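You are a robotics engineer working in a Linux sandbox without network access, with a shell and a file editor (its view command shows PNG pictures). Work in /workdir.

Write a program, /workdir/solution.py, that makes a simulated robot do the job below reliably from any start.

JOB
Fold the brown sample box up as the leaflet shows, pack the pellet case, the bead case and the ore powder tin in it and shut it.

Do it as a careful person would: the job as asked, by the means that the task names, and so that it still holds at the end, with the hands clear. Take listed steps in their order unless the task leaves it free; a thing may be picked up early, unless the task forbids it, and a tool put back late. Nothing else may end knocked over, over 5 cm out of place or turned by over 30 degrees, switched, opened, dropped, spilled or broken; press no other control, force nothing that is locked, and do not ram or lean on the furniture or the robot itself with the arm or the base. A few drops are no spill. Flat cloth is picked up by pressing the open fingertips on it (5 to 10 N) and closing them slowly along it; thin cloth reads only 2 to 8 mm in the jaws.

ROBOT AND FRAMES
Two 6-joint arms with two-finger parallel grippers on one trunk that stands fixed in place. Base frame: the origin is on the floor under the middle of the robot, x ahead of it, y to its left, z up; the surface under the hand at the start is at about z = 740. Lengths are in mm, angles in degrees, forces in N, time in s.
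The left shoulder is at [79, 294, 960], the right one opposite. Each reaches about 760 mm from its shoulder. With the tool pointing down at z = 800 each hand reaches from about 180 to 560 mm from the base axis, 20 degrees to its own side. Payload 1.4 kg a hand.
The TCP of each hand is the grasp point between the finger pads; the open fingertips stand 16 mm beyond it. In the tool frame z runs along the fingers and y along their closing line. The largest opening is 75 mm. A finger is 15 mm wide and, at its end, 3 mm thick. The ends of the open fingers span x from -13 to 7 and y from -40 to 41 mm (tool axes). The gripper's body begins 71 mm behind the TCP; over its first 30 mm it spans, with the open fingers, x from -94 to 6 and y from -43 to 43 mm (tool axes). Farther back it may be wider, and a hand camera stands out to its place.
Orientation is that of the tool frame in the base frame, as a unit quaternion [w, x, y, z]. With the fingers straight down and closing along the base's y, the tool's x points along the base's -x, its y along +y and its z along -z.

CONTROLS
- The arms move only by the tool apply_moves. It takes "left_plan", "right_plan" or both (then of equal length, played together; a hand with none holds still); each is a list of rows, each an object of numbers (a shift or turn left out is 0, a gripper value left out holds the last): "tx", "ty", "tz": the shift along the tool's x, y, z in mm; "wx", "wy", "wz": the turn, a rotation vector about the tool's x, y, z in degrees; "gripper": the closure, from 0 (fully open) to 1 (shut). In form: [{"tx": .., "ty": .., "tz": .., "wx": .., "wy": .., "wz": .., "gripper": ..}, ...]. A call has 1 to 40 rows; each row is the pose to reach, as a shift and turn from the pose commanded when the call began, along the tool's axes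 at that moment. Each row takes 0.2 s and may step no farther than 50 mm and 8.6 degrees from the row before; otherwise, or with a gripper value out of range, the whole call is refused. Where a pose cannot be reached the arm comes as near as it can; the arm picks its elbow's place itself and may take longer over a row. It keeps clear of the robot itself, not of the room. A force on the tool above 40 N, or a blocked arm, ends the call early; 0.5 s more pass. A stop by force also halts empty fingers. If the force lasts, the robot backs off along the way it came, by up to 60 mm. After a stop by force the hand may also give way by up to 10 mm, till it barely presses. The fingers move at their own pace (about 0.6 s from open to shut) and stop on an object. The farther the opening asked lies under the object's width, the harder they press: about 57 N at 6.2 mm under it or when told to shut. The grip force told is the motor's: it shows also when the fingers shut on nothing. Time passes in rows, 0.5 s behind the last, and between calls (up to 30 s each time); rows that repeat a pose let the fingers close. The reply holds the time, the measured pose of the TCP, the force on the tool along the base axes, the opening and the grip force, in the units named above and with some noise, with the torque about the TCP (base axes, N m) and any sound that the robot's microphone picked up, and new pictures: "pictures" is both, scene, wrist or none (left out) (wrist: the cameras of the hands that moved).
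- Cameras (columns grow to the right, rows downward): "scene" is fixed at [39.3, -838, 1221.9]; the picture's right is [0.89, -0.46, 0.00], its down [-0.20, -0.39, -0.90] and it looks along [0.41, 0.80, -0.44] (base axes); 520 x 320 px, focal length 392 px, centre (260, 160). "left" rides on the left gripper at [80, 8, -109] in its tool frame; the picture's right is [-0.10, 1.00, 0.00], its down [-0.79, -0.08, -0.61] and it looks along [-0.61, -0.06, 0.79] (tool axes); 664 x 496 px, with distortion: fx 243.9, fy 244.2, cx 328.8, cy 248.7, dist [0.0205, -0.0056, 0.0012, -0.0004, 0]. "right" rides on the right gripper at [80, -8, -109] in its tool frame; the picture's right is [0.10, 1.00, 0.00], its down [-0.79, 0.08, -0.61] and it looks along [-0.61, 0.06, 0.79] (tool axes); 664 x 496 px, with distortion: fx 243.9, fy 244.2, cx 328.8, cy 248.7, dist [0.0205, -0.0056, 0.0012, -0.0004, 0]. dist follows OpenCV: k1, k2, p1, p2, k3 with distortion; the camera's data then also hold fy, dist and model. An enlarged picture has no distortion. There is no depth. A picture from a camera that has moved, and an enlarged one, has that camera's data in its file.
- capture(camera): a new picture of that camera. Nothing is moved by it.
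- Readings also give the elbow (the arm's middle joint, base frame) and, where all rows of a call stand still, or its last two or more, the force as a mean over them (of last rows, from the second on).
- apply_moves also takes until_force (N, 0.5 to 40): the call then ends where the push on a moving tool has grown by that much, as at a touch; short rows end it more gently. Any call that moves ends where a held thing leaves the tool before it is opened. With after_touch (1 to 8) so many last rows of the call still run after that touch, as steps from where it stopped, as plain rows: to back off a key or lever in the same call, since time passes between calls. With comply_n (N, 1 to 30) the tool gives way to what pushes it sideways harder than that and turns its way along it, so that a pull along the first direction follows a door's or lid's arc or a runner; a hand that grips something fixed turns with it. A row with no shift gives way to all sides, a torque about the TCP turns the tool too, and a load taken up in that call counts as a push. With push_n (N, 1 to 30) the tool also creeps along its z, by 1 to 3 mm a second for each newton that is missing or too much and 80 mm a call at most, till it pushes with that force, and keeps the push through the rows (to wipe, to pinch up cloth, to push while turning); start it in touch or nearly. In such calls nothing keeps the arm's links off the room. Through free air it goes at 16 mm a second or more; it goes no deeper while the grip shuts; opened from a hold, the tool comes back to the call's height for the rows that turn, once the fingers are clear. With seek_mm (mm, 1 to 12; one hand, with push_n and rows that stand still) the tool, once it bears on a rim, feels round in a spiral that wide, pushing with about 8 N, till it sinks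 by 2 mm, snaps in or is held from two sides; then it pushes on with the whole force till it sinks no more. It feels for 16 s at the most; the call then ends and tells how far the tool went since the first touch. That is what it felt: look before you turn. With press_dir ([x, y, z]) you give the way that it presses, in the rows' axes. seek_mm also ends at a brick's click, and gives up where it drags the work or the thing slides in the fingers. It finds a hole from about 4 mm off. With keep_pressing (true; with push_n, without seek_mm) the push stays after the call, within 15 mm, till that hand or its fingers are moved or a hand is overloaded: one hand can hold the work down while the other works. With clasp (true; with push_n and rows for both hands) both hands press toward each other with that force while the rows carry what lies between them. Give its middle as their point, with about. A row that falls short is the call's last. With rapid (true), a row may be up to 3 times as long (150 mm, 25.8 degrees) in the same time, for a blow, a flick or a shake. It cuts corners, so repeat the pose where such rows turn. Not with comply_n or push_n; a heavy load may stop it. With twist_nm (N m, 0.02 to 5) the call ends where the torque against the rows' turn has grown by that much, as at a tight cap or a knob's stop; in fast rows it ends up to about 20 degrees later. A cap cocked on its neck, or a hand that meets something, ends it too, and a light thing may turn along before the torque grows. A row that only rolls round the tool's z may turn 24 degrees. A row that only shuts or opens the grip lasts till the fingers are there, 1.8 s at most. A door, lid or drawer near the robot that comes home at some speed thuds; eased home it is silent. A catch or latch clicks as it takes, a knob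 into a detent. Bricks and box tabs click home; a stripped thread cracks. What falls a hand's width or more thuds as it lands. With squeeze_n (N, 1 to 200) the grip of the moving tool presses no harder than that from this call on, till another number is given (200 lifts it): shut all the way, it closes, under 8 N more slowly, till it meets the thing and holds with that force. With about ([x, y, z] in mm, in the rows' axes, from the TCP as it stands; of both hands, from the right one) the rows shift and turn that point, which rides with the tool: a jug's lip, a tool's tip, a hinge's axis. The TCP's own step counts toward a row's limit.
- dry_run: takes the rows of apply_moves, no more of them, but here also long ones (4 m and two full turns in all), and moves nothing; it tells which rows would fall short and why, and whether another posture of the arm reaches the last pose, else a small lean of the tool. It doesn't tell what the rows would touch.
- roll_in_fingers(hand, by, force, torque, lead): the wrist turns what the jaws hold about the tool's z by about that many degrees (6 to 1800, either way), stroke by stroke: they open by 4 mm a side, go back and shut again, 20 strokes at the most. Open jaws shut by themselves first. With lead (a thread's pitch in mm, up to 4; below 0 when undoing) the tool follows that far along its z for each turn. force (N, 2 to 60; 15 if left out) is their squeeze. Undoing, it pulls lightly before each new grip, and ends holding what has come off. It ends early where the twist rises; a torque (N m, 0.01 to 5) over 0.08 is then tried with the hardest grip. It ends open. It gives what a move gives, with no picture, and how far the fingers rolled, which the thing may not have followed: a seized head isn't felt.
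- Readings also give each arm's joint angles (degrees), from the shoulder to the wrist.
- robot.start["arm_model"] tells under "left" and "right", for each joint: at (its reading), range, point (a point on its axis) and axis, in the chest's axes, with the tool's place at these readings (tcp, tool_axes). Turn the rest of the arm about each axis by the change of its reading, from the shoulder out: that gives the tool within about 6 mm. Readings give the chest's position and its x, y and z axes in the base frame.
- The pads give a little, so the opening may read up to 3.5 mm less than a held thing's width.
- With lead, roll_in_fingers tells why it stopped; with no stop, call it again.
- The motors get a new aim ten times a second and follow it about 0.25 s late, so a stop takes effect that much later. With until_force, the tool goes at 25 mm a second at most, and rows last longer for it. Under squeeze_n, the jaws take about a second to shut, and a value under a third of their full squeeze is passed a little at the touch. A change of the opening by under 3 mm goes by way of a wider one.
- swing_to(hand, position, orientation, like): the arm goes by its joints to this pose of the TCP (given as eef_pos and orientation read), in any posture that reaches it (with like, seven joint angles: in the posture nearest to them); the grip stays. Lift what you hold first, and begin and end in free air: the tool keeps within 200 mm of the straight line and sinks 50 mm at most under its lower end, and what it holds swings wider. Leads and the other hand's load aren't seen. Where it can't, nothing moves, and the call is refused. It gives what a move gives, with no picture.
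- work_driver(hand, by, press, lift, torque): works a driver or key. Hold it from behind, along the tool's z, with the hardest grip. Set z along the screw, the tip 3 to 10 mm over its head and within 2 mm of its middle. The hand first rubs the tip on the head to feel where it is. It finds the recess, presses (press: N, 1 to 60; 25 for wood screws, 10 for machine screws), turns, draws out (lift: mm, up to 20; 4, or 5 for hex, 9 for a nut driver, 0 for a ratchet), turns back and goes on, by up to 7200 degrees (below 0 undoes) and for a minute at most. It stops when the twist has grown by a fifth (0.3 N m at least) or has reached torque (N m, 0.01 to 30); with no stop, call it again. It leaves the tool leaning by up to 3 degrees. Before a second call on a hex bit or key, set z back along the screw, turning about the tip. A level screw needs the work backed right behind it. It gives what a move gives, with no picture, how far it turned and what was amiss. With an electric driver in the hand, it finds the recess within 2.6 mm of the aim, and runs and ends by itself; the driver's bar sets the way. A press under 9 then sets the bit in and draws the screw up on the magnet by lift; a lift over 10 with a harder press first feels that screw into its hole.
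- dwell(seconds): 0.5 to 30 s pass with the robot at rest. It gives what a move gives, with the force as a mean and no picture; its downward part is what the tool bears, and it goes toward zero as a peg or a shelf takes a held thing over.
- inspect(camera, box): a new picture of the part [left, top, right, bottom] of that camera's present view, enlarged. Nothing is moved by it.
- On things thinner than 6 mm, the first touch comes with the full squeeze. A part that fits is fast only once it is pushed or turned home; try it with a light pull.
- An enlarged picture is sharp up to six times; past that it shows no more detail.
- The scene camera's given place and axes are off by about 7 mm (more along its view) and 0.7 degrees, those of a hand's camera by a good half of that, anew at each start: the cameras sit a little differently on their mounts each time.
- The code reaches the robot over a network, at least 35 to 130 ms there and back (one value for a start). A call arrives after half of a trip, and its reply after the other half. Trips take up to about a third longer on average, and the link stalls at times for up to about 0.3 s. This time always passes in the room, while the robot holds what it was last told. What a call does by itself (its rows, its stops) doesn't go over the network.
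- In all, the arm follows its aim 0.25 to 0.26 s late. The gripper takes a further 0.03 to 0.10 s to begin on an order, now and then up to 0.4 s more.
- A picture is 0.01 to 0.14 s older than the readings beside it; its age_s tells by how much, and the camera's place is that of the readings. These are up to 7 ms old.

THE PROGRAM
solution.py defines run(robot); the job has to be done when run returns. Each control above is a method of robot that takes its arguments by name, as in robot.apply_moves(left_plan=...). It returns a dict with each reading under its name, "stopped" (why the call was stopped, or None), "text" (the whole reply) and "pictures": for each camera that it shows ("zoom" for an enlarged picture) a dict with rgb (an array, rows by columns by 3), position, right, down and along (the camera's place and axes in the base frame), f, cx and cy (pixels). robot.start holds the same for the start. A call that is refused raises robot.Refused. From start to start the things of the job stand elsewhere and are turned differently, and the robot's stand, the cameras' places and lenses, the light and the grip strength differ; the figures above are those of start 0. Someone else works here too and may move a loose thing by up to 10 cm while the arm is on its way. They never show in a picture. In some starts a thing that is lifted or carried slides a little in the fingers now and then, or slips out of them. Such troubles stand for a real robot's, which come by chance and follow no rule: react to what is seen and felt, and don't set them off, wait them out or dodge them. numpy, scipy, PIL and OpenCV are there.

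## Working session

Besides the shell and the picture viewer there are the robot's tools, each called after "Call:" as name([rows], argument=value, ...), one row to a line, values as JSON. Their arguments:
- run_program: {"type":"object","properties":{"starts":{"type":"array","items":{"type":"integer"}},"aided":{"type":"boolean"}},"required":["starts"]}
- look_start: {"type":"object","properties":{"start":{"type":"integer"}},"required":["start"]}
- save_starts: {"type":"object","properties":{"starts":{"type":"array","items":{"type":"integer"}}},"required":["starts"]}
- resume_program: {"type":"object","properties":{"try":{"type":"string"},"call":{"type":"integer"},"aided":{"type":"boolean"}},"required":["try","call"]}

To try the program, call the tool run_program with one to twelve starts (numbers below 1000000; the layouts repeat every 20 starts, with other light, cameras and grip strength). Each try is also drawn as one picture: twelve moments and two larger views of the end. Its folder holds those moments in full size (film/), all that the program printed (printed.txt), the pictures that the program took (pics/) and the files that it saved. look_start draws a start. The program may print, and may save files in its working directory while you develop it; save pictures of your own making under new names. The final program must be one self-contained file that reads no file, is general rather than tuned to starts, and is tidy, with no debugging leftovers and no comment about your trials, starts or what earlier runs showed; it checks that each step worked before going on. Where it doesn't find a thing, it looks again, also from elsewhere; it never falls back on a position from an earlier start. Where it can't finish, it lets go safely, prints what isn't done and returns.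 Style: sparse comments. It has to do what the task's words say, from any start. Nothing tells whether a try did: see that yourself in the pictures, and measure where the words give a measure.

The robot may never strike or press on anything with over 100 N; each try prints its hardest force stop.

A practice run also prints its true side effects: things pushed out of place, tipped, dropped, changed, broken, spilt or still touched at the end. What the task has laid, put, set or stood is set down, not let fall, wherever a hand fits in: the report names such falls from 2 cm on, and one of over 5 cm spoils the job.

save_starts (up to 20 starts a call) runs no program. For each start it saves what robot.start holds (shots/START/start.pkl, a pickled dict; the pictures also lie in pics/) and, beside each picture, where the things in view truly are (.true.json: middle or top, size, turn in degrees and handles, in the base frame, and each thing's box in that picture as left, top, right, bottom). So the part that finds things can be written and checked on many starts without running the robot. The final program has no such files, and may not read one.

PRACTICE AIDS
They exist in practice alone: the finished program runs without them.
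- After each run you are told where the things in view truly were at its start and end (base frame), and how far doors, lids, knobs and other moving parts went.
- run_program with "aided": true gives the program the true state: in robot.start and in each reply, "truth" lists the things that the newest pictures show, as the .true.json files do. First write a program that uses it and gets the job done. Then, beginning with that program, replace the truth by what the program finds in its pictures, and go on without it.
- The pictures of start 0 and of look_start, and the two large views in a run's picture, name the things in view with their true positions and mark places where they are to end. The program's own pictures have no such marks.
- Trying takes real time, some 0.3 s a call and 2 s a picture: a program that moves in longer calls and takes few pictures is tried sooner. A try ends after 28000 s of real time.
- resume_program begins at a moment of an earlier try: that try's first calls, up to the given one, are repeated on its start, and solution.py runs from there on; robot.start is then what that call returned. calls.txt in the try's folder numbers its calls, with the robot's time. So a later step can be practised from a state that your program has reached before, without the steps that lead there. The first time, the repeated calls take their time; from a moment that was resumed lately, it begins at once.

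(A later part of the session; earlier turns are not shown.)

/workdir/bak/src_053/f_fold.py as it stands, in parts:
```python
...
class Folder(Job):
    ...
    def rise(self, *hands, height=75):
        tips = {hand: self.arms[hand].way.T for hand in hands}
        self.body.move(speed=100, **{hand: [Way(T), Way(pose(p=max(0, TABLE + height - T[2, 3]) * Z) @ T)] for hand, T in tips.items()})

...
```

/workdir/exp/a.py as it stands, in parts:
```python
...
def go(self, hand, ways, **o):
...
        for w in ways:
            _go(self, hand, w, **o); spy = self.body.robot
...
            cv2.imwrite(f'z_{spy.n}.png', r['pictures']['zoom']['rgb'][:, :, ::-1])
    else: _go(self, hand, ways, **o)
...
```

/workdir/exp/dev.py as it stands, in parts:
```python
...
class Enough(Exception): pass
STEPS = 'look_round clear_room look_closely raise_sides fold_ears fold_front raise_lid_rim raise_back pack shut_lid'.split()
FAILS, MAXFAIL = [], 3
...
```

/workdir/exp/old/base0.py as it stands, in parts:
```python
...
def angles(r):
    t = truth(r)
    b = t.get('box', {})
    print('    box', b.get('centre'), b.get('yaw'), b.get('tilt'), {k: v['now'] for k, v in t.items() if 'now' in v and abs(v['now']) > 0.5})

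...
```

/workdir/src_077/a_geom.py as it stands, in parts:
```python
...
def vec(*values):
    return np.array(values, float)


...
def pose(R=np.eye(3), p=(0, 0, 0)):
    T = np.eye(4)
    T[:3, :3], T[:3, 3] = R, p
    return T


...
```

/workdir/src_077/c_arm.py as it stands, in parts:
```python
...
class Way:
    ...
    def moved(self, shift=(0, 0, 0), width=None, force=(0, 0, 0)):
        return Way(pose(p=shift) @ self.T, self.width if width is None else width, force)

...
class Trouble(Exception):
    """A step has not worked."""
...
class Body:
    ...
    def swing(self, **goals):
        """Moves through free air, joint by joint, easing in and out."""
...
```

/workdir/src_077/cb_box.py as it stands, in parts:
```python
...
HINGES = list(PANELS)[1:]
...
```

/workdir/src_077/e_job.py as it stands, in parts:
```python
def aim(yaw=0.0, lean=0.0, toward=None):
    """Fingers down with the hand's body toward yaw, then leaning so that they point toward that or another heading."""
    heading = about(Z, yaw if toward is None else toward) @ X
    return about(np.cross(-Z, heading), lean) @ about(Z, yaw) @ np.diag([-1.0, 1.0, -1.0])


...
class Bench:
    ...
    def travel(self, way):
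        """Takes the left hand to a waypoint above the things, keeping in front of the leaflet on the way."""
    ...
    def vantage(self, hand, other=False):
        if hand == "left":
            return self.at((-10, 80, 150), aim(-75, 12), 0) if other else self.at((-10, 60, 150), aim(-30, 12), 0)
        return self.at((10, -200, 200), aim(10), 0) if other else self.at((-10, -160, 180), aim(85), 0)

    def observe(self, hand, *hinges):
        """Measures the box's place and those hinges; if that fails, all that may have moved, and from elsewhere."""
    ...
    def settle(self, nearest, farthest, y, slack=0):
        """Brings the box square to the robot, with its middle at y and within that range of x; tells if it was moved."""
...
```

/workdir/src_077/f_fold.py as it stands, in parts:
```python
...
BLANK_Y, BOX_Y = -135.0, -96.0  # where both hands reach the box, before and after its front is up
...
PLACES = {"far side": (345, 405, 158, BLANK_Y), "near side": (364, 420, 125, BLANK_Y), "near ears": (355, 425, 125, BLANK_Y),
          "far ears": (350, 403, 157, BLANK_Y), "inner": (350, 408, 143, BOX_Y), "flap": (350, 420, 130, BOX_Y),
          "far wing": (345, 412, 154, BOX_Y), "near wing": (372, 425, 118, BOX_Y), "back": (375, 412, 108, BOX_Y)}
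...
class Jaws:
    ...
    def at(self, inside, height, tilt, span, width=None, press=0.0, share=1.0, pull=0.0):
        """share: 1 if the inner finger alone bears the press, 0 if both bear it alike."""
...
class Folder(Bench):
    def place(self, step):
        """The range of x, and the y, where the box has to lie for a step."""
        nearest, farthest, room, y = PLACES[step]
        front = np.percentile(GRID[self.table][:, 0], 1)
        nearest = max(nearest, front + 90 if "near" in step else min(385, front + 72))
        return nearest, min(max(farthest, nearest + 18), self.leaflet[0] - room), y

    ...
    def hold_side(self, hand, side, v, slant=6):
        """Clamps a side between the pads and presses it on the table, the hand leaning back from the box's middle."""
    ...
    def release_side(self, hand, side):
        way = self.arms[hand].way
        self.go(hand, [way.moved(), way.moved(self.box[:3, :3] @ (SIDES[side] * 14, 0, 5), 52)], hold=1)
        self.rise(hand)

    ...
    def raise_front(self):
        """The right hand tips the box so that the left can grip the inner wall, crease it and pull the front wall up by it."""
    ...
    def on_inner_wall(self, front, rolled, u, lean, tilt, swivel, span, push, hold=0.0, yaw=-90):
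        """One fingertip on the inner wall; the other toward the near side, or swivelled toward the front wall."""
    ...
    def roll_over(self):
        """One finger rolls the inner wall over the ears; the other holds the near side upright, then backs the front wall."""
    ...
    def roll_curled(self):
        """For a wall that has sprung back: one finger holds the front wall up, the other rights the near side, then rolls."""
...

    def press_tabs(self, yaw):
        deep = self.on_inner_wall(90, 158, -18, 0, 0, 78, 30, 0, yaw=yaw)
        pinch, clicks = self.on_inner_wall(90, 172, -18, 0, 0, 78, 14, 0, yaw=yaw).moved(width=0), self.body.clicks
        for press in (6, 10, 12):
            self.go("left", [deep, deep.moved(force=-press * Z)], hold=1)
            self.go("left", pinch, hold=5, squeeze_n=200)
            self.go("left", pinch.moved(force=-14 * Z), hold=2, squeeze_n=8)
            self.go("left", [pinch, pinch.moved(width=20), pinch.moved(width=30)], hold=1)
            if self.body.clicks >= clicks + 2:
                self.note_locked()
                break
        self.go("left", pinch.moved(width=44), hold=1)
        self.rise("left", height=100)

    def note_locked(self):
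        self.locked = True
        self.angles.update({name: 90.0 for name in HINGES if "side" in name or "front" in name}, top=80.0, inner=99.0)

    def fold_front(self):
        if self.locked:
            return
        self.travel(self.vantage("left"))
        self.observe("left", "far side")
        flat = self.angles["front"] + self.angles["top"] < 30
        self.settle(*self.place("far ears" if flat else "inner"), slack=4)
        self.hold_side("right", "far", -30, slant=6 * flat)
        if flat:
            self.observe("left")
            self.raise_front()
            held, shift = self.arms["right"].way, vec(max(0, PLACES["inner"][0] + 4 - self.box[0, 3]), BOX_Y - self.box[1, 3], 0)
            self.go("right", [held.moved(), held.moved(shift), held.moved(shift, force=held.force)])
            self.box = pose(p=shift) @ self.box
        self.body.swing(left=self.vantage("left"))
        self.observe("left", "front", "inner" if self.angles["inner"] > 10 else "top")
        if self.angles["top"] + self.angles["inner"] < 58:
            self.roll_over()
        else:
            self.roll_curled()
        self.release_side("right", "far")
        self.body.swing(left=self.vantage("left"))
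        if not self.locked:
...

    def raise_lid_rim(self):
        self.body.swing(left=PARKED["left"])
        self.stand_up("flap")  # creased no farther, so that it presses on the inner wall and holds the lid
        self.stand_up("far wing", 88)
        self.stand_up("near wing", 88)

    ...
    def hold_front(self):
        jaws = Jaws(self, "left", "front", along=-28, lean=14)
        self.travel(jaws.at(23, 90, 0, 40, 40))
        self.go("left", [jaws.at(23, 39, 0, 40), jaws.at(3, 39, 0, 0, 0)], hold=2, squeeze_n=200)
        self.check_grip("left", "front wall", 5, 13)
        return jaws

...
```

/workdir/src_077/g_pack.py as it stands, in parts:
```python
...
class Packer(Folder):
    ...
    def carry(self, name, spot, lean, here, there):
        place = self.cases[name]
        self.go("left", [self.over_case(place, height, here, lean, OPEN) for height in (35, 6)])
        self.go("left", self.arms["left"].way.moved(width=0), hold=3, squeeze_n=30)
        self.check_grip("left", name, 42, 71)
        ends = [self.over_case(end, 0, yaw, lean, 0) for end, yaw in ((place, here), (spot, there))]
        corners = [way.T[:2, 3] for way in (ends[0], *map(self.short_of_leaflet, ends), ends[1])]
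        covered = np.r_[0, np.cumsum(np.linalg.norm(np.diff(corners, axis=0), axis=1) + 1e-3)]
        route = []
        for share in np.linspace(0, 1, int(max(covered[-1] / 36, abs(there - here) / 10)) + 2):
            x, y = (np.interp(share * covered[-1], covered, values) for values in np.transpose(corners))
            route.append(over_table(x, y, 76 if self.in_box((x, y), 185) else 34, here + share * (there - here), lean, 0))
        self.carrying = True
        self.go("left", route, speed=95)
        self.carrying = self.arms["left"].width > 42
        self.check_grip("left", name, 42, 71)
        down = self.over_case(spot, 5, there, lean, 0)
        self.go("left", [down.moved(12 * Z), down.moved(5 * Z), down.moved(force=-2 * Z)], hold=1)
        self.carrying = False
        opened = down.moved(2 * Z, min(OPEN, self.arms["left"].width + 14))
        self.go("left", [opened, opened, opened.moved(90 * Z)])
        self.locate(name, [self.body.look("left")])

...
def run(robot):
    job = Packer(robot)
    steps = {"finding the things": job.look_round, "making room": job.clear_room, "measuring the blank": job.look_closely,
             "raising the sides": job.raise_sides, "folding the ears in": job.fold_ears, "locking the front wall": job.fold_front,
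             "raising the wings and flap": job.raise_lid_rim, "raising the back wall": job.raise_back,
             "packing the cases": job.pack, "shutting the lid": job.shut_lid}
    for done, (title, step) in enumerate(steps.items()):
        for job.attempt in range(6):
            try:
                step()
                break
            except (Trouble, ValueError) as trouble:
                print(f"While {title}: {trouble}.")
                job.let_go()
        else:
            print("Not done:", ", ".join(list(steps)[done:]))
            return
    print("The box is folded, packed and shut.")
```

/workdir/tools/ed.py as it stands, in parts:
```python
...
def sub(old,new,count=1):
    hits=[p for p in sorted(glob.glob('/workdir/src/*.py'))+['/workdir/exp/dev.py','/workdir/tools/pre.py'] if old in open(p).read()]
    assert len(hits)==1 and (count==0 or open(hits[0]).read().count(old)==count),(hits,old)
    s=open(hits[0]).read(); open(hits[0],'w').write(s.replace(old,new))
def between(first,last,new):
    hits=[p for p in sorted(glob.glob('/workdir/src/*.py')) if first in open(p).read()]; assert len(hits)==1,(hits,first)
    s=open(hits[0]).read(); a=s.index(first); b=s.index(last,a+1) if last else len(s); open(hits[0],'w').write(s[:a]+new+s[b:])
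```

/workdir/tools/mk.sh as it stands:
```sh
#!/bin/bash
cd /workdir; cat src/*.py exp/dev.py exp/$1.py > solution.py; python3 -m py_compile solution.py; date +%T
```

```bash
cd /workdir && PYTHONPATH=tools python3 - <<'E'
from ed import *
between('    def press_tabs(self, yaw):', '    def raise_lid_rim(self):', '''    def press_tabs(self, yaw):
        deep = self.on_inner_wall(90, 158, -18, 0, 0, 78, 30, 0, yaw=yaw)
        pinch = self.on_inner_wall(90, 172, -18, 0, 0, 78, 14, 0, yaw=yaw).moved(width=0)
        for press in (6, 10):
            self.go("left", [deep, deep.moved(force=-press * Z)], hold=1)
            self.go("left", pinch, hold=5, squeeze_n=200)
            self.stroke_down()
            if self.body.clicks >= 2:
                break
        self.go("left", pinch.moved(width=44), hold=1)
        self.rise("left", height=100)

    def stroke_down(self):
        """The fingers slip down the pinched front wall, which drives its tabs into their slots, and open."""
        pinch = self.arms["left"].way
        self.go("left", pinch.moved(force=-14 * Z), hold=2, squeeze_n=8)
        self.go("left", [pinch, pinch.moved(width=20), pinch.moved(width=30)], hold=1)

    def draw_by_side(self, x, y):
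        """The right hand draws the box along by the side that it holds, till its middle is at least at x and y."""
        held, shift = self.arms["right"].way, np.maximum(vec(x, y, 0) - self.box[:3, 3], 0)
        self.go("right", [held.moved(), held.moved(shift), held.moved(shift, force=held.force)])
        self.box = pose(p=shift) @ self.box

    def fold_front(self):
        self.travel(self.vantage("left"))
        self.observe("left", "far side")
        flat = self.angles["front"] + self.angles["top"] < 30
        self.settle(*self.place("far ears" if flat else "inner"), slack=4)
        self.hold_side("right", "far", -30, slant=6 * flat)
        if flat:
            self.draw_by_side(0, BLANK_Y)
            self.observe("left")
            self.raise_front()
            self.draw_by_side(PLACES["inner"][0] + 4, BOX_Y)
        self.body.swing(left=self.vantage("left"))
        self.observe("left", "front", "inner" if self.angles["inner"] > 10 else "top")
        self.body.clicks = 0
        if self.angles["top"] + self.angles["inner"] < 58:
            self.roll_over()
        else:
            self.roll_curled()
        self.release_side("right", "far")

    def lock_front(self):
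        if self.angles["front"] < 72 and self.body.clicks < 2:
            self.fold_front()
        self.travel(self.vantage("left"))
        if self.body.clicks < 2 and not self.locked:
            self.observe("left", "front", "near side", "far side")
            if self.angles["front"] < 72 or self.angles["near side"] < 82:
                raise Trouble("the inner wall has not locked over the ears")
        self.locked = True
        self.angles.update({name: 90.0 for name in HINGES if "side" in name or "front" in name}, top=80.0, inner=99.0)
        self.observe("left")
        for _ in range(3):
            if self.body.clicks < 2:
                self.hold_front()
                self.stroke_down()
                self.travel(self.vantage("left"))
                self.observe("left")

    def raise_lid_rim(self):''')
sub('"locking the front wall": job.fold_front', '"locking the front wall": job.lock_front')
sub('''            return self.at((-10, 80, 150), aim(-75, 12), 0) if other else self.at((-10, 60, 150), aim(-30, 12), 0)''',
'''            v = 60 + max(0, BOX_Y - self.box[1, 3])
            return self.at((-10, v + 20, 150), aim(-75, 12), 0) if other else self.at((-10, v, 150), aim(-30, 12), 0)''')
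E
cat tools/ed.py; grep -n "def raise_lid_rim" -B3 -A3 src/f_fold.py; cat exp/a.py; sed -i 's/fold_ears fold_front raise_lid_rim/fold_ears lock_front raise_lid_rim/' exp/dev.py; grep -n "fold_front" tools/*.py exp/*.py | head; ls runs/078_start77 | grep state | tr '\n' ' '
```

```text
import glob
def sub(old,new,count=1):
    hits=[p for p in sorted(glob.glob('/workdir/src/*.py'))+['/workdir/exp/dev.py','/workdir/tools/pre.py'] if old in open(p).read()]
    assert len(hits)==1 and (count==0 or open(hits[0]).read().count(old)==count),(hits,old)
    s=open(hits[0]).read(); open(hits[0],'w').write(s.replace(old,new))
def between(first,last,new):
    hits=[p for p in sorted(glob.glob('/workdir/src/*.py')) if first in open(p).read()]; assert len(hits)==1,(hits,first)
    s=open(hits[0]).read(); a=s.index(first); b=s.index(last,a+1) if last else len(s); open(hits[0],'w').write(s[:a]+new+s[b:])
303-                self.travel(self.vantage("left"))
304-                self.observe("left")
305-
306:    def raise_lid_rim(self):    def raise_lid_rim(self):
307-        self.body.swing(left=PARKED["left"])
308-        self.stand_up("flap")  # creased no farther, so that it presses on the inner wall and holds the lid
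309-        self.stand_up("far wing", 88)
FROM, UNTIL, MAXFAIL = ('067_start43', 240, 'fold_front'), 'fold_front', 0
_go = Bench.go
def go(self, hand, ways, **o):
    if traceback.extract_stack()[-2].name.startswith('roll_') and isinstance(ways, list):
        for w in ways:
            _go(self, hand, w, **o); spy = self.body.robot
            r = spy.inspect(camera='scene', box=[125, 125, 245, 200]); log('   PEEK', state(spy))
            cv2.imwrite(f'z_{spy.n}.png', r['pictures']['zoom']['rgb'][:, :, ::-1])
    else: _go(self, hand, ways, **o)
Bench.go = go
_ff = Folder.fold_front
def fold_front(self):
    if not self.attempt: self.angles.update(top=42., inner=25.)
    _ff(self)
Folder.fold_front = fold_front
exp/a.py:1:FROM, UNTIL, MAXFAIL = ('067_start43', 240, 'fold_front'), 'fold_front', 0
exp/a.py:11:_ff = Folder.fold_front
exp/a.py:12:def fold_front(self):
exp/a.py:15:Folder.fold_front = fold_front
state_0.pkl state_105.pkl state_113.pkl state_116.pkl state_124.pkl state_135.pkl state_143.pkl state_148.pkl state_152.pkl state_159.pkl state_164.pkl state_168.pkl state_177.pkl state_184.pkl state_189.pkl state_193.pkl state_20.pkl state_200.pkl state_205.pkl state_209.pkl state_213.pkl state_219.pkl state_233.pkl state_256.pkl state_258.pkl state_261.pkl state_268.pkl state_29.pkl state_290.pkl state_292.pkl state_295.pkl state_302.pkl state_324.pkl state_326.pkl state_329.pkl state_336.pkl state_358.pkl state_360.pkl state_363.pkl state_371.pkl state_378.pkl state_400.pkl state_402.pkl state_405.pkl state_412.pkl state_434.pkl state_435.pkl state_54.pkl state_59.pkl state_67.pkl state_75.pkl state_83.pkl state_86.pkl state_94.pkl 
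```

```bash
cd /workdir && grep -h "heard" runs/06[67]_*/out.txt runs/078_*/out.txt | sed 's/.*heard/heard/' | sort | uniq -c; PYTHONPATH=tools python3 - <<'E'
from ed import *
sub('    def raise_lid_rim(self):    def raise_lid_rim(self):','    def raise_lid_rim(self):')
sub('''    def fold_front(self):
        self.travel(self.vantage("left"))
        self.observe("left", "far side")
''','''    def fold_front(self):
''')
between('    def lock_front(self):','        self.locked = True\n','''    def front_stands(self):
        self.travel(self.vantage("left"))
        if self.locked or self.body.clicks >= 2:
            return True
        self.observe("left", "far side", *("front", "near side") * bool(self.angles["front"]))
        return self.angles["front"] > 72 and self.angles["near side"] > 82

    def lock_front(self):
        if not self.front_stands():
            self.fold_front()
            if not self.front_stands():
                raise Trouble("the inner wall has not locked over the ears")
''')
E
cat > exp/a.py <<'E'
FROM, UNTIL, MAXFAIL = ('078_start77', 256, 'lock_front'), 'lock_front', 0
PEEK = {'stroke_down': 'left', 'hold_front': 'left'}
E
tools/mk.sh a
```

```text
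     33 heard: click, click']
10:27:15
```

Call:
resume_program(try="078_start77", call=256, aided=true)

```text
start 77: the program ran to its end; ended at 500 s after 17 calls; force stops 0; side effects: none; picture: runs/079_start77/film.png
truly, at the start (base frame, mm): brown sample box middle [321.0, -139.0, 741.0], turned 171.0 degrees; pellet case middle [332.0, 177.0, 749.0], turned 163.0 degrees; brown sample box inside top [321.0, -140.0, 743.0], turned 171.0 degrees; bead case middle [510.0, 249.0, 749.0], turned 22.0 degrees; ore powder tin middle [579.0, 148.0, 749.0], turned 98.0 degrees; brown sample box left side middle [430.0, -156.0, 741.0], turned to -0.0 degrees (shut 90.0, open 0.0); brown sample box back wall middle [303.0, -253.0, 741.0], turned to -0.0 degrees (shut 90.0, open 0.0); sample box leaflet middle [577.0, -130.0, 885.0], turned -90.0 degrees; brown sample box left back ear middle [412.0, -269.0, 741.0], turned to 0.0 degrees (shut 90.0, open 0.0); brown sample box front wall middle [339.0, -24.0, 741.0], turned to -0.0 degrees (shut 90.0, open 0.0); brown sample box right side middle [211.0, -121.0, 741.0], turned to -0.0 degrees (shut 90.0, open 0.0); brown sample box left front ear middle [448.0, -42.0, 741.0], turned to -0.0 degrees (shut 90.0, open 0.0); brown sample box wall top middle [344.0, 5.0, 741.0], turned to -0.0 degrees (shut 90.0, open 0.0); brown sample box right back ear middle [194.0, -235.0, 741.0], turned to 0.0 degrees (shut 90.0, open 0.0); brown sample box inner wall middle [348.0, 34.0, 741.0], turned to -0.0 degrees (shut 90.0, open 0.0); brown sample box right front ear middle [230.0, -8.0, 741.0], turned to -0.0 degrees (shut 90.0, open 0.0)
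truly, at the end (base frame, mm): brown sample box middle [352.0, -98.0, 742.0], turned 180.0 degrees; pellet case middle [332.0, 177.0, 749.0], turned 163.0 degrees; brown sample box inside top [352.0, -99.0, 743.0], turned 180.0 degrees; bead case middle [510.0, 249.0, 749.0], turned 22.0 degrees; ore powder tin middle [579.0, 148.0, 749.0], turned 98.0 degrees; brown sample box left side middle [437.0, -98.0, 768.0], turned to 88.7 degrees (shut 90.0, open 0.0); brown sample box left back ear middle [407.0, -186.0, 769.0], turned to 86.3 degrees (shut 90.0, open 0.0); brown sample box wall top middle [353.0, -12.0, 795.0], turned to 79.7 degrees (shut 90.0, open 0.0); sample box leaflet middle [577.0, -130.0, 885.0], turned -90.0 degrees; brown sample box inner wall middle [353.0, -16.0, 770.0], turned to 99.3 degrees (shut 90.0, open 0.0); brown sample box front wall middle [353.0, -8.0, 768.0], turned to 89.6 degrees (shut 90.0, open 0.0); brown sample box right front ear middle [298.0, -12.0, 769.0], turned to 89.6 degrees (shut 90.0, open 0.0); brown sample box back wall middle [352.0, -214.0, 742.0], turned to -0.1 degrees (shut 90.0, open 0.0); brown sample box right side middle [268.0, -97.0, 768.0], turned to 88.7 degrees (shut 90.0, open 0.0); brown sample box right back ear middle [297.0, -185.0, 769.0], turned to 87.4 degrees (shut 90.0, open 0.0); brown sample box left lid wing middle [451.0, -328.0, 742.0], turned to 0.5 degrees (shut 90.0, open 0.0)
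truly, parts that move: brown sample box left side turns from 90 (shut) to 0 (open) degrees: -0 at the start, -0 to 137 on the way, 88.7 at the end; brown sample box back wall turns from 90 (shut) to 0 (open) degrees: -0 at the start, -1.4 to 0.7 on the way, -0.1 at the end; brown sample box left back ear turns from 90 (shut) to 0 (open) degrees: 0 at the start, -1.6 to 169.6 on the way, 86.3 at the end; brown sample box front wall turns from 90 (shut) to 0 (open) degrees: -0 at the start, -0 to 90.6 on the way, 89.6 at the end; brown sample box right side turns from 90 (shut) to 0 (open) degrees: -0 at the start, -0 to 130.4 on the way, 88.7 at the end; brown sample box left front ear turns from 90 (shut) to 0 (open) degrees: -0 at the start, -1.7 to 152 on the way, 89.6 at the end; brown sample box wall top turns from 90 (shut) to 0 (open) degrees: -0 at the start, -0.3 to 96.2 on the way, 79.7 at the end; brown sample box right back ear turns from 90 (shut) to 0 (open) degrees: 0 at the start, 0 to 169.4 on the way, 87.4 at the end
The box is folded, packed and shut.
```

```bash
cd /workdir && cat runs/079_start77/all.txt | cut -c1-200; cat > exp/a.py <<'E'
FROM, UNTIL, MAXFAIL = ('078_start63', 202, 'lock_front'), 'lock_front', 2
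E
tools/mk.sh a
```

```text
== lock_front #256 t480 10:37:05 
#257 t481 travel:1019 l [-11.3  65.5 150. ] e [-1.3  0.8  0. ] r1 F [-0. -0.  1.] w 0.0 g 42 ft [-4.  3. -2.]
#259 t482 front_stands:1383 l [367.1 -99.9  -0.7] e [15.1 -2.9 -0.7]  s0.90 d1.1 front=91(90) top=42(77) inner=25(102) FS=91(90) FFE=78(90) NS=89(89) NFE=74(90)
#261 t484 lock_front:1393 l [ 366.7 -100.4   -0.6] e [14.7 -3.4 -0.6]  s0.99 d1.1
#262 t487 travel:1019 l [25.5 85.6 91.2] e [-2.5 -0.7  1.2] r0 F [ 0.  0. -1.] w 40.0 g 0 ft [-0. -1.  0.]
#263 t490 hold_front:1435 l [26.2 86.2 37.4] e [-1.8 -0.1 -1.6] r0 F [ 0.  0. -1.] w 8.4 g 58 ft [-2.  2.  1.]
   #264 hold_front:1435 PEEK box 352,-98,0 t0 front=90 top=77 inner=103 FS=90 FFE=90 FBE=86 NS=89 NFE=90 NBE=87
   #265 send:333 >>  ['heard: click, click']
#265 t492 stroke_down:1352 l [27.3 86.2 33.7] e [-0.7 -0.1 -5.3] r0 F [ -0.   0. -14.] w 9.6 g 11 ft [-1.  0. 12.]
   #266 stroke_down:1352 PEEK box 352,-98,0 t0 front=90 top=80 inner=100 FS=89 FFE=90 FBE=86 NS=89 NFE=90 NBE=87
#267 t494 stroke_down:1353 l [26.5 87.4 31.8] e [-1.5  1.1 -7.2] r0 F [-0.  0.  1.] w 30.4 g 0 ft [ 2. -1.  0.]
   #268 stroke_down:1353 PEEK box 352,-98,0 t0 front=90 top=80 inner=99 FS=89 FFE=90 FBE=86 NS=89 NFE=90 NBE=87
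#269 t496 rise:955 l [27.1 85.6 87.5] e [-0.9 -0.7 -2.5] r0 F [-0.  1.  5.] w 30.4 g 0 ft [ 0.  1. -2.]
#270 t498 travel:1019 l [ -7.6  64.7 149.1] e [ 2.4  0.2 -0.9] r0 F [-0.  0.  3.] w 0.0 g 44 ft [ 1. -0. -1.]
#272 t500 lock_front:1399 l [ 367.8 -100.9   -0.8] e [15.8 -2.9 -0.8]  s0.99 d1.1
PRINT The box is folded, packed and shut.
   #273 run:1833 PEEK box 352,-98,0 t0 front=90 top=80 inner=99 FS=89 FFE=90 FBE=86 NS=89 NFE=90 NBE=87
END 10:37:35
10:38:31
```

Call:
resume_program(try="078_start63", call=202, aided=true)

```text
start 63: the program ran to its end; ended at 469 s after 41 calls; force stops 0; side effects: none; picture: runs/080_start63/film.png
truly, at the start (base frame, mm): brown sample box middle [512.0, -112.0, 741.0], turned 178.0 degrees; pellet case middle [517.0, 240.0, 749.0], turned 109.0 degrees; brown sample box inside top [512.0, -113.0, 743.0], turned 178.0 degrees; bead case middle [412.0, 196.0, 749.0], turned 153.0 degrees; ore powder tin middle [668.0, 239.0, 749.0], turned 126.0 degrees; brown sample box right side middle [402.0, -108.0, 741.0], turned to -0.0 degrees (shut 90.0, open 0.0); brown sample box right front ear middle [405.0, 7.0, 741.0], turned to -0.0 degrees (shut 90.0, open 0.0); brown sample box right back ear middle [398.0, -223.0, 741.0], turned to 0.0 degrees (shut 90.0, open 0.0); brown sample box inner wall middle [518.0, 63.0, 741.0], turned to -0.0 degrees (shut 90.0, open 0.0); brown sample box front wall middle [516.0, 4.0, 741.0], turned to -0.0 degrees (shut 90.0, open 0.0); brown sample box back wall middle [508.0, -227.0, 741.0], turned to -0.0 degrees (shut 90.0, open 0.0); brown sample box wall top middle [517.0, 34.0, 741.0], turned to -0.0 degrees (shut 90.0, open 0.0); brown sample box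 right lid wing middle [405.0, -338.0, 741.0], turned to 0.0 degrees (shut 90.0, open 0.0); brown sample box left side middle [623.0, -115.0, 741.0], turned to -0.0 degrees (shut 90.0, open 0.0); brown sample box lid middle [505.0, -338.0, 741.0], turned to 0.0 degrees (shut 90.0, open 0.0); brown sample box left front ear middle [626.0, 0.0, 741.0], turned to -0.0 degrees (shut 90.0, open 0.0)
truly, at the end (base frame, mm): brown sample box middle [385.0, -81.0, 741.0], turned -178.0 degrees; pellet case middle [517.0, 240.0, 749.0], turned 109.0 degrees; brown sample box inside top [385.0, -82.0, 743.0], turned -178.0 degrees; bead case middle [412.0, 196.0, 749.0], turned 153.0 degrees; ore powder tin middle [668.0, 239.0, 749.0], turned 126.0 degrees; brown sample box left side middle [468.0, -78.0, 768.0], turned to 91.4 degrees (shut 90.0, open 0.0); brown sample box left back ear middle [442.0, -166.0, 767.0], turned to 87.3 degrees (shut 90.0, open 0.0); brown sample box wall top middle [382.0, 5.0, 795.0], turned to 80.1 degrees (shut 90.0, open 0.0); brown sample box inner wall middle [382.0, 1.0, 770.0], turned to 99.0 degrees (shut 90.0, open 0.0); brown sample box front wall middle [382.0, 8.0, 768.0], turned to 89.6 degrees (shut 90.0, open 0.0); brown sample box right front ear middle [327.0, 3.0, 769.0], turned to 89.6 degrees (shut 90.0, open 0.0); brown sample box back wall middle [389.0, -196.0, 741.0], turned to 0.0 degrees (shut 90.0, open 0.0); brown sample box right side middle [301.0, -84.0, 768.0], turned to 88.8 degrees (shut 90.0, open 0.0); brown sample box right back ear middle [333.0, -169.0, 769.0], turned to 87.8 degrees (shut 90.0, open 0.0); brown sample box left lid wing middle [493.0, -307.0, 742.0], turned to 0.4 degrees (shut 90.0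, open 0.0); brown sample box lid middle [393.0, -307.0, 741.0], turned to -0.0 degrees (shut 90.0, open 0.0)
truly, parts that move: brown sample box right side turns from 90 (shut) to 0 (open) degrees: -0 at the start, -0 to 127.5 on the way, 88.8 at the end; brown sample box right front ear turns from 90 (shut) to 0 (open) degrees: -0 at the start, -0 to 148.5 on the way, 89.6 at the end; brown sample box right back ear turns from 90 (shut) to 0 (open) degrees: 0 at the start, -0.1 to 169.6 on the way, 87.8 at the end; brown sample box inner wall turns from 90 (shut) to 0 (open) degrees: -0 at the start, -0 to 107.1 on the way, 99 at the end; brown sample box front wall turns from 90 (shut) to 0 (open) degrees: -0 at the start, -0 to 90.6 on the way, 89.6 at the end; brown sample box back wall turns from 90 (shut) to 0 (open) degrees: -0 at the start, -1.8 to 0.3 on the way, 0 at the end; brown sample box wall top turns from 90 (shut) to 0 (open) degrees: -0 at the start, -0.2 to 96.6 on the way, 80.1 at the end; brown sample box right lid wing turns from 90 (shut) to 0 (open) degrees: 0 at the start, 0 to 0.3 on the way, 0.3 at the end
The box is folded, packed and shut.
```

```bash
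cd /workdir && cat runs/080_start63/all.txt | cut -c1-150 | sed -n 1,48p; echo; grep -n -B8 -A6 "stopped in" runs/078_start72/all.txt | cut -c1-260 | head -40
```

```text
== lock_front #202 t380 10:45:50 
#203 t381 rise:955 l [ 49.  109.7  87.2] e [ 0.1  1.2 -2.8] r1 F [0. 0. 1.] w 0.0 g 45 ft [ 2. -2. -2.]
#204 t386 travel:1019 l [ -8.8 103.9 149.3] e [ 1.2  0.1 -0.7] r0 F [ 0.  0. -2.] w 0.0 g 45 ft [ 1. -1.  2.]
#206 t387 front_stands:1383 l [ 394.7 -138.5   -0.2] e [ 12.7 -16.5  -2.2]  s0.99 d1.1 FS=75(74) NFE=74(59)
#207 t389 hold_side:1222 r [ 99.3 -29.   77.9] e [1.5 1.  2.9] r1 F [-0.  1. -1.] w 51.5 g 0 ft [2. 1. 1.]
#208 t390 hold_side:1223 r [ 96.6 -28.3  24.9] e [-1.2  1.7  0.9] r0 F [ 0.  0. -1.] w 51.5 g 0 ft [1. 0. 1.]
#209 t392 hold_side:1224 r [ 85.1 -30.6  21.6] e [-1.9 -0.6 -2.4] r1 F [-0.  0. -0.] w 2.1 g 58 ft [ 3. -1.  1.]
#210 t393 hold_side:1226 r [ 85.1 -30.8  20.5] e [-1.9 -0.8 -3.5] r0 F [ -0.  -0. -11.] w 2.1 g 59 ft [ 4.  0. 10.]
#211 t396 draw_by_side:1358 r [ 84.1 -29.7  20.2] e [-2.9 -3.3 -3.8] r1 F [ -0.   1. -12.] w 2.1 g 59 ft [ 3. -2. 11.]
#213 t397 fold_front:1367 l [ 393.8 -137.2   -0.5] e [ 12.8 -17.2  -2.5]  s0.98 d1.2 NFE=74(59)
#214 t401 raise_front:1280 l [ 12.4 212.2  87.3] e [ 0.4  0.5 -0.4] r1 F [0. 0. 2.] w 49.7 g 0 ft [ 2. -1. -1.]
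#215 t403 raise_front:1281 l [ 10.9 211.8  30.2] e [-1.1  0.1 -0.5] r0 F [0. 0. 1.] w 49.7 g 0 ft [ 0. -1.  1.]
#215 t403 raise_front:1281 r [ 86.2 -29.   51.9] e [-1.8 -1.6 -2.1] r1 F [0. 0. 0.] w 2.1 g 59 ft [-2.  0. -3.]
#216 t404 raise_front:1282 l [ 11.3 170.2  27.1] e [-0.7  3.5 -3.6] r1 F [ 1. -3. -2.] w 49.7 g 0 ft [-1.  1.  0.]
#216 t404 raise_front:1282 r [ 88.1 -29.7  72.6] e [ 0.1 -2.3 -3.4] r0 F [-0.  0.  1.] w 2.1 g 59 ft [-2. -0. -3.]
#217 t405 raise_front:1283 l [ 10.  159.4  48.4] e [-2.   1.7 -2.3] r1 F [ 0. -2. -0.] w 49.7 g 2 ft [-3.  4. -2.]
#217 t405 raise_front:1283 r [ 89.1 -29.   49.4] e [ 1.1 -1.7  0.4] r0 F [ 0.  1. -1.] w 2.1 g 59 ft [ 0. -1.  1.]
#218 t407 raise_front:1285 r [ 83.8 -28.3  20.7] e [-1.9 -1.  -3.5] r1 F [  0.   1. -14.] w 2.1 g 59 ft [6. 0. 8.]
#219 t410 raise_front:1289 l [  7.4 163.2  53.2] e [ -4.6   7.  -11.4] r2 F [ 0. -2.  3.] w 2.1 g 59 ft [-0.  2.  0.]
#220 t413 raise_front:1291 l [ 9.3 93.4 93.5] e [-2.7  4.5 -1.2] r1 F [ 1. -2. -1.] w 2.1 g 59 ft [-4.  6.  1.]
#221 t415 raise_front:1292 l [ 5.  53.2 72.7] e [-7.  15.8  2.4] r3 F [ 1. -3. -5.] w 30.7 g 1 ft [-1.  4.  5.]
#222 t418 raise_front:1293 l [  8.8 133.6  75.4] e [-3.2  1.  -3.6] r1 F [-0.  1.  3.] w 30.4 g 0 ft [ 3. -1. -2.]
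#223 t419 rise:955 l [ 11.4 132.5 113.5] e [-0.6 -0.  -1.5] r0 F [-0.  1.  3.] w 30.4 g 0 ft [-0.  0. -2.]
#224 t422 draw_by_side:1358 r [79.8  9.7 19.8] e [-5.5 -4.1 -4.5] r1 F [  0.   1. -13.] w 2.1 g 58 ft [-2. -1. 10.]
#225 t426 fold_front:1370 l [-10.1  60.5 148.9] e [-0.1  0.5 -1.1] r1 F [ 0.  0. -1.] w 0.0 g 41 ft [-3.  3. -1.]
#227 t427 fold_front:1371 l [390.7 -96.8  -0.3] e [ 13.7 -17.8  -2.3]  s0.99 d1.2 front=45(46) top=23(20) FFE=77(86)
#228 t432 roll_over:1316 l [-77.1 171.6 115.8] e [ 0.8 -1.6  1.8] r0 F [0. 0. 1.] w 74.6 g 0 ft [ 2. -1.  0.]
#229 t436 roll_over:1317 l [-78.7  53.9  57.4] e [-2.2  9.3 -4.4] r2 F [-1. -1. -0.] w 74.6 g 0 ft [-2.  6.  3.]
#230 t442 roll_over:1319 l [-37.6  82.9  27. ] e [-9.6  9.2  0.8] r4 F [ 1.  3. -4.] w 38.0 g 2 ft [-4.  1.  4.]
   #231 send:333 >> stopped in row 5 (left hand): the held thing left the tool; the commanded pose is now the measured one []
#232 t446 press_tabs:1341 l [-35.2  76.3  16.4] e [-14.1  -3.6  -2.8] r2 F [ 0.  0. -1.] w 30.4 g 2 ft [-0.  1. -1.]
#233 t448 press_tabs:1342 l [-34.5  72.8  16.2] e [-15.1  -8.4   0.1] r4 F [ 3.  2. -4.] w 9.6 g 54 ft [-6.  3.  6.]
#234 t450 stroke_down:1352 l [-35.3  75.8   5.6] e [-15.9  -5.4 -10.4] r3 F [  2.   2. -13.] w 15.3 g 7 ft [-3.  3. 12.]
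   #235 send:333 >>  ['heard: click, click']
#235 t453 stroke_down:1353 l [-24.2  82.9   9. ] e [-4.7  1.7 -7.1] r5 F [ 1.  0. -0.] w 29.6 g 0 ft [-1.  0. -0.]
#236 t454 press_tabs:1346 l [-21.6  82.2   9.5] e [-2.2  1.  -6.6] r5 F [0. 0. 1.] w 43.7 g 0 ft [ 1. -0. -0.]
#237 t456 rise:955 l [-20.6  82.   97. ] e [-1.1  0.8 -3. ] r5 F [-0. -0.  3.] w 43.7 g 0 ft [ 1. -0. -2.]
#238 t458 release_side:1237 r [101.3 -27.9  27. ] e [-1.3 -1.1 -2.3] r1 F [-0. -0.  2.] w 51.5 g 0 ft [-3. -0.  1.]
#239 t459 rise:955 r [100.5 -27.8  75.5] e [-2.2 -1.  -4.5] r1 F [-0. -1.  4.] w 51.5 g 0 ft [ 2.  0. -2.]
#240 t467 travel:1019 l [-10.4  61.8 148.2] e [-0.4  1.  -1.8] r1 F [-0.  0.  0.] w 0.0 g 2 ft [-4.  3. -0.]
#242 t468 lock_front:1393 l [398.6 -98.5  -0.2] e [ 13.6 -17.5  -2.2]  s0.99 d1.1
PRINT The box is folded, packed and shut.
   #243 run:1833 PEEK box 385,-81,2 t0 front=90 top=80 inner=99 FS=91 FFE=90 FBE=87 NS=89 NFE=90 NBE=88
END 10:48:08

5-#20 t29 bead case [361.4 127.   28.5] e [-0.6 -2. ] uv [-93.3 297.6]
6-#20 t29 ore powder tin [543.4 131.6   0. ] e [-2.6 -5.4] uv [ 86.4 326.9]
7-== clear_room #20 t29 10:02:49 [ 599.5 -260.   740. ]
8-#21 t39 travel:1019 l [-132.7  200.4   90.1] e [-2.3  0.7  0.1] r0 F [-0. -0.  1.] w 74.9 g 0 ft [ 1. -3.  0.]
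9-#23 t40 pellet case [312.6  34.4   0. ] e [-1.4 -1.6] uv [-129.   199.2]
10-#24 t43 carry:1606 l [-128.7  199.1    5.4] e [ 0.4 -0.1 -0.6] r0 F [ 0. -1. -3.] w 74.9 g 0 ft [-1.  0.  2.]
11-#25 t45 carry:1607 l [-129.4  199.7    3.7] e [-0.4  0.5 -2.3] r0 F [ 0. -0. -2.] w 49.9 g 30 ft [ 1. -1.  1.]
12-#26 t49 carry:1617 l [106.3 245.7  30.2] e [-2.7 -1.9 -3.8] r1 F [-0.  0.  1.] w 49.9 g 30 ft [-8.  4.  0.]
13:   #27 send:333 >> stopped in row 5 (left hand): the force on the tool passed its limit at 40 N (the readings are from after the stop); the []
14-#27 t50 carry:1621 l [103.6 246.7   2.4] e [0. 0. 0.] r0 F [0. 0. 0.] w 49.9 g 30 ft [-1.  0. -0.]
15-PRINT While making room: an arm was held up.
16-#28 t51 set_down:1083 l [104.1 247.    3.2] e [ 0.5  0.4 -1.8] r0 F [-1.  0.  2.] w 49.9 g 30 ft [ 3. -2. -0.]
17-#29 t53 loosen:1086 l [103.5 247.3   2.4] e [-0.6  0.3 -0.7] r0 F [-0.  0.  0.] w 74.9 g 0 ft [ 5. -3.  3.]
18-#29 t53 loosen:1086 r [   6.3 -170.5  184.7] e [ 0.1 -0.5  0.6] r0 F [ 0.  0. -1.] w 74.9 g 0 ft [ 2.  1. -0.]
19-#30 t55 rise:955 l [103.5 246.3 124.9] e [-0.6 -0.7 -5.1] r4 F [-1.  0.  3.] w 74.9 g 0 ft [-1.  1. -0.]
```

```bash
cd /workdir && PYTHONPATH=tools python3 - <<'E'
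from ed import *
sub('''        self.go("left", [down.moved(12 * Z), down.moved(5 * Z), down.moved(force=-2 * Z)], hold=1)
''','''        self.go("left", down.moved(10 * Z))
        self.go("left", down.moved(force=-2 * Z), speed=11, hold=1)
''')
E
cp -r src src_080; tools/mk.sh full
```

```text
10:48:48
```

Call:
run_program(starts=[61,64,66,67,70,74,76,79,83,97,92,89], aided=true)

```text
start 61: the program ran to its end; ended at 880 s after 426 calls; force stops 0; side effects: none; picture: runs/081_start61/film.png
truly, at the start (base frame, mm): brown sample box middle [354.0, -124.0, 741.0], turned 173.0 degrees; pellet case middle [276.0, 170.0, 749.0], turned 78.0 degrees; brown sample box inside top [354.0, -125.0, 743.0], turned 173.0 degrees; bead case middle [338.0, 254.0, 749.0], turned -9.0 degrees; ore powder tin middle [493.0, 154.0, 749.0], turned -57.0 degrees; brown sample box front wall middle [368.0, -9.0, 741.0], turned to -0.0 degrees (shut 90.0, open 0.0); brown sample box right side middle [244.0, -110.0, 741.0], turned to -0.0 degrees (shut 90.0, open 0.0); brown sample box right front ear middle [258.0, 4.0, 741.0], turned to -0.0 degrees (shut 90.0, open 0.0); brown sample box wall top middle [372.0, 21.0, 741.0], turned to -0.0 degrees (shut 90.0, open 0.0); brown sample box inner wall middle [375.0, 50.0, 741.0], turned to -0.0 degrees (shut 90.0, open 0.0); brown sample box left side middle [464.0, -137.0, 741.0], turned to -0.0 degrees (shut 90.0, open 0.0); brown sample box left front ear middle [478.0, -23.0, 741.0], turned to -0.0 degrees (shut 90.0, open 0.0); brown sample box back wall middle [340.0, -238.0, 741.0], turned to -0.0 degrees (shut 90.0, open 0.0); sample box leaflet middle [577.0, -130.0, 885.0], turned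 -90.0 degrees; brown sample box right back ear middle [230.0, -224.0, 741.0], turned to 0.0 degrees (shut 90.0, open 0.0); brown sample box left back ear middle [450.0, -251.0, 741.0], turned to 0.0 degrees (shut 90.0, open 0.0)
truly, at the end (base frame, mm): brown sample box middle [382.0, -101.0, 741.0], turned 178.0 degrees; brown sample box wall top middle [384.0, -16.0, 795.0], turned to 79.4 degrees (shut 90.0, open 0.0); brown sample box front wall middle [384.0, -12.0, 768.0], turned to 89.6 degrees (shut 90.0, open 0.0); brown sample box inner wall middle [384.0, -19.0, 770.0], turned to 99.7 degrees (shut 90.0, open 0.0); brown sample box lid flap middle [384.0, -24.0, 766.0], turned to 85.4 degrees (shut 90.0, open 0.0); brown sample box back wall middle [379.0, -192.0, 768.0], turned to 87.8 degrees (shut 90.0, open 0.0); brown sample box right back ear middle [325.0, -186.0, 768.0], turned to 89.5 degrees (shut 90.0, open 0.0); brown sample box lid middle [382.0, -108.0, 791.0], turned to 94.4 degrees (shut 90.0, open 0.0); chute middle [328.0, -673.0, 765.0], turned 90.0 degrees; brown sample box right side middle [298.0, -99.0, 768.0], turned to 90.8 degrees (shut 90.0, open 0.0); brown sample box right lid wing middle [303.0, -104.0, 770.0], turned to 92.8 degrees (shut 90.0, open 0.0); chute middle [243.0, -673.0, 765.0], turned -90.0 degrees; brown sample box left side middle [465.0, -104.0, 768.0], turned to 90.6 degrees (shut 90.0, open 0.0); chute middle [328.0, -721.0, 765.0], turned -90.0 degrees; chute middle [243.0, -721.0, 765.0], turned -90.0 degrees; sample box leaflet middle [577.0, -130.0, 885.0], turned -90.0 degrees
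truly, parts that move: brown sample box front wall turns from 90 (shut) to 0 (open) degrees: -0 at the start, -0 to 90.5 on the way, 89.6 at the end; brown sample box right side turns from 90 (shut) to 0 (open) degrees: -0 at the start, -0 to 131 on the way, 90.8 at the end; brown sample box right front ear turns from 90 (shut) to 0 (open) degrees: -0 at the start, -0 to 151.7 on the way, 89.6 at the end; brown sample box wall top turns from 90 (shut) to 0 (open) degrees: -0 at the start, -0.3 to 92.8 on the way, 79.4 at the end; brown sample box inner wall turns from 90 (shut) to 0 (open) degrees: -0 at the start, -0 to 108.3 on the way, 99.7 at the end; brown sample box left side turns from 90 (shut) to 0 (open) degrees: -0 at the start, -0 to 137.2 on the way, 90.6 at the end; brown sample box left front ear turns from 90 (shut) to 0 (open) degrees: -0 at the start, -1.7 to 150.5 on the way, 89.6 at the end; brown sample box back wall turns from 90 (shut) to 0 (open) degrees: -0 at the start, -1 to 90.5 on the way, 87.8 at the end
The box is folded, packed and shut.

start 64: the program ran to its end; ended at 848 s after 431 calls; force stops 0; side effects: none; picture: runs/081_start64/film.png
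truly, at the start (base frame, mm): brown sample box middle [467.0, -110.0, 741.0], turned 153.0 degrees; pellet case middle [496.0, 194.0, 749.0], turned 154.0 degrees; brown sample box inside top [466.0, -111.0, 743.0], turned 153.0 degrees; bead case middle [734.0, 203.0, 749.0], turned 132.0 degrees; ore powder tin middle [593.0, 114.0, 749.0], turned -98.0 degrees; brown sample box right back ear middle [316.0, -163.0, 741.0], turned to 0.0 degrees (shut 90.0, open 0.0); brown sample box right side middle [368.0, -60.0, 741.0], turned to -0.0 degrees (shut 90.0, open 0.0); brown sample box back wall middle [415.0, -213.0, 741.0], turned to -0.0 degrees (shut 90.0, open 0.0); brown sample box right lid wing middle [274.0, -270.0, 741.0], turned to 0.0 degrees (shut 90.0, open 0.0); brown sample box right front ear middle [419.0, 43.0, 741.0], turned to -0.0 degrees (shut 90.0, open 0.0); brown sample box lid middle [366.0, -312.0, 741.0], turned to -0.0 degrees (shut 90.0, open 0.0); brown sample box front wall middle [519.0, -6.0, 741.0], turned to -0.0 degrees (shut 90.0, open 0.0); brown sample box left back ear middle [514.0, -262.0, 741.0], turned to 0.0 degrees (shut 90.0, open 0.0); brown sample box wall top middle [532.0, 21.0, 741.0], turned to -0.0 degrees (shut 90.0, open 0.0); brown sample box left side middle [566.0, -159.0, 741.0], turned to -0.0 degrees (shut 90.0, open 0.0); brown sample box inner wall middle [545.0, 47.0, 741.0], turned to -0.0 degrees (shut 90.0, open 0.0)
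truly, at the end (base frame, mm): brown sample box middle [406.0, -97.0, 741.0], turned 179.0 degrees; brown sample box wall top middle [408.0, -11.0, 795.0], turned to 79.8 degrees (shut 90.0, open 0.0); brown sample box right front ear middle [353.0, -10.0, 768.0], turned to 89.6 degrees (shut 90.0, open 0.0); brown sample box front wall middle [408.0, -7.0, 768.0], turned to 89.6 degrees (shut 90.0, open 0.0); brown sample box inner wall middle [408.0, -15.0, 770.0], turned to 99.3 degrees (shut 90.0, open 0.0); brown sample box lid flap middle [408.0, -19.0, 766.0], turned to 85.6 degrees (shut 90.0, open 0.0); brown sample box right back ear middle [350.0, -182.0, 768.0], turned to 89.5 degrees (shut 90.0, open 0.0); brown sample box back wall middle [404.0, -187.0, 768.0], turned to 88.0 degrees (shut 90.0, open 0.0); brown sample box right side middle [322.0, -95.0, 768.0], turned to 90.5 degrees (shut 90.0, open 0.0); brown sample box right lid wing middle [328.0, -99.0, 770.0], turned to 92.7 degrees (shut 90.0, open 0.0); brown sample box lid middle [406.0, -104.0, 791.0], turned to 94.3 degrees (shut 90.0, open 0.0); chute middle [393.0, -673.0, 765.0], turned -90.0 degrees; chute middle [478.0, -673.0, 765.0], turned 90.0 degrees; brown sample box left side middle [490.0, -98.0, 768.0], turned to 90.8 degrees (shut 90.0, open 0.0); chute middle [393.0, -721.0, 765.0], turned -90.0 degrees; chute middle [478.0, -721.0, 765.0], turned -90.0 degrees
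truly, parts that move: brown sample box right back ear turns from 90 (shut) to 0 (open) degrees: 0 at the start, -0.2 to 170 on the way, 89.5 at the end; brown sample box right side turns from 90 (shut) to 0 (open) degrees: -0 at the start, -0 to 126.9 on the way, 90.5 at the end; brown sample box back wall turns from 90 (shut) to 0 (open) degrees: -0 at the start, -1.4 to 88 on the way, 88 at the end; brown sample box right lid wing turns from 90 (shut) to 0 (open) degrees: 0 at the start, 0 to 172 on the way, 92.7 at the end; brown sample box right front ear turns from 90 (shut) to 0 (open) degrees: -0 at the start, -0 to 150.2 on the way, 89.6 at the end; brown sample box lid turns from 90 (shut) to 0 (open) degrees: -0 at the start, -1.5 to 94.4 on the way, 94.3 at the end; brown sample box front wall turns from 90 (shut) to 0 (open) degrees: -0 at the start, -0.1 to 90.5 on the way, 89.6 at the end; brown sample box left back ear turns from 90 (shut) to 0 (open) degrees: 0 at the start, -1.8 to 171.9 on the way, 89.5 at the end
The box is folded, packed and shut.

start 66: the program ran to its end; ended at 875 s after 449 calls; force stops 0; side effects: none; picture: runs/081_start66/film.png
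truly, at the start (base frame, mm): brown sample box middle [279.0, -68.0, 741.0], turned -175.0 degrees; pellet case middle [395.0, 170.0, 749.0], turned -29.0 degrees; brown sample box inside top [279.0, -69.0, 743.0], turned -175.0 degrees; bead case middle [547.0, 154.0, 749.0], turned -131.0 degrees; ore powder tin middle [256.0, 234.0, 749.0], turned -133.0 degrees; brown sample box front wall middle [268.0, 48.0, 741.0], turned to -0.0 degrees (shut 90.0, open 0.0); brown sample box right side middle [168.0, -78.0, 741.0], turned to -0.0 degrees (shut 90.0, open 0.0); brown sample box wall top middle [265.0, 77.0, 741.0], turned to -0.0 degrees (shut 90.0, open 0.0); brown sample box left side middle [389.0, -58.0, 741.0], turned to -0.0 degrees (shut 90.0, open 0.0); brown sample box right front ear middle [158.0, 37.0, 741.0], turned to -0.0 degrees (shut 90.0, open 0.0); brown sample box left front ear middle [378.0, 57.0, 741.0], turned to -0.0 degrees (shut 90.0, open 0.0); brown sample box inner wall middle [263.0, 107.0, 741.0], turned to -0.0 degrees (shut 90.0, open 0.0); brown sample box back wall middle [289.0, -183.0, 741.0], turned to -0.0 degrees (shut 90.0, open 0.0); brown sample box right back ear middle [179.0, -192.0, 741.0], turned to 0.0 degrees (shut 90.0, open 0.0); brown sample box left back ear middle [399.0, -172.0, 741.0], turned to 0.0 degrees (shut 90.0, open 0.0); sample box leaflet middle [577.0, -130.0, 885.0], turned -90.0 degrees
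truly, at the end (base frame, mm): brown sample box middle [390.0, -104.0, 741.0], turned 179.0 degrees; brown sample box wall top middle [392.0, -18.0, 795.0], turned to 79.2 degrees (shut 90.0, open 0.0); brown sample box right front ear middle [337.0, -16.0, 768.0], turned to 89.6 degrees (shut 90.0, open 0.0); brown sample box front wall middle [392.0, -14.0, 768.0], turned to 89.6 degrees (shut 90.0, open 0.0); brown sample box inner wall middle [392.0, -21.0, 770.0], turned to 99.9 degrees (shut 90.0, open 0.0); brown sample box lid flap middle [392.0, -26.0, 766.0], turned to 85.5 degrees (shut 90.0, open 0.0); brown sample box back wall middle [388.0, -194.0, 768.0], turned to 87.9 degrees (shut 90.0, open 0.0); brown sample box right back ear middle [333.0, -188.0, 768.0], turned to 89.5 degrees (shut 90.0, open 0.0); brown sample box lid middle [390.0, -111.0, 791.0], turned to 94.4 degrees (shut 90.0, open 0.0); chute middle [328.0, -673.0, 765.0], turned 90.0 degrees; brown sample box right side middle [306.0, -102.0, 768.0], turned to 90.5 degrees (shut 90.0, open 0.0); brown sample box right lid wing middle [311.0, -106.0, 770.0], turned to 92.2 degrees (shut 90.0, open 0.0); chute middle [243.0, -673.0, 765.0], turned -90.0 degrees; brown sample box left side middle [473.0, -106.0, 768.0], turned to 90.9 degrees (shut 90.0, open 0.0); chute middle [328.0, -721.0, 765.0], turned -90.0 degrees; sample box leaflet middle [579.0, -130.0, 885.0], turned -89.0 degrees
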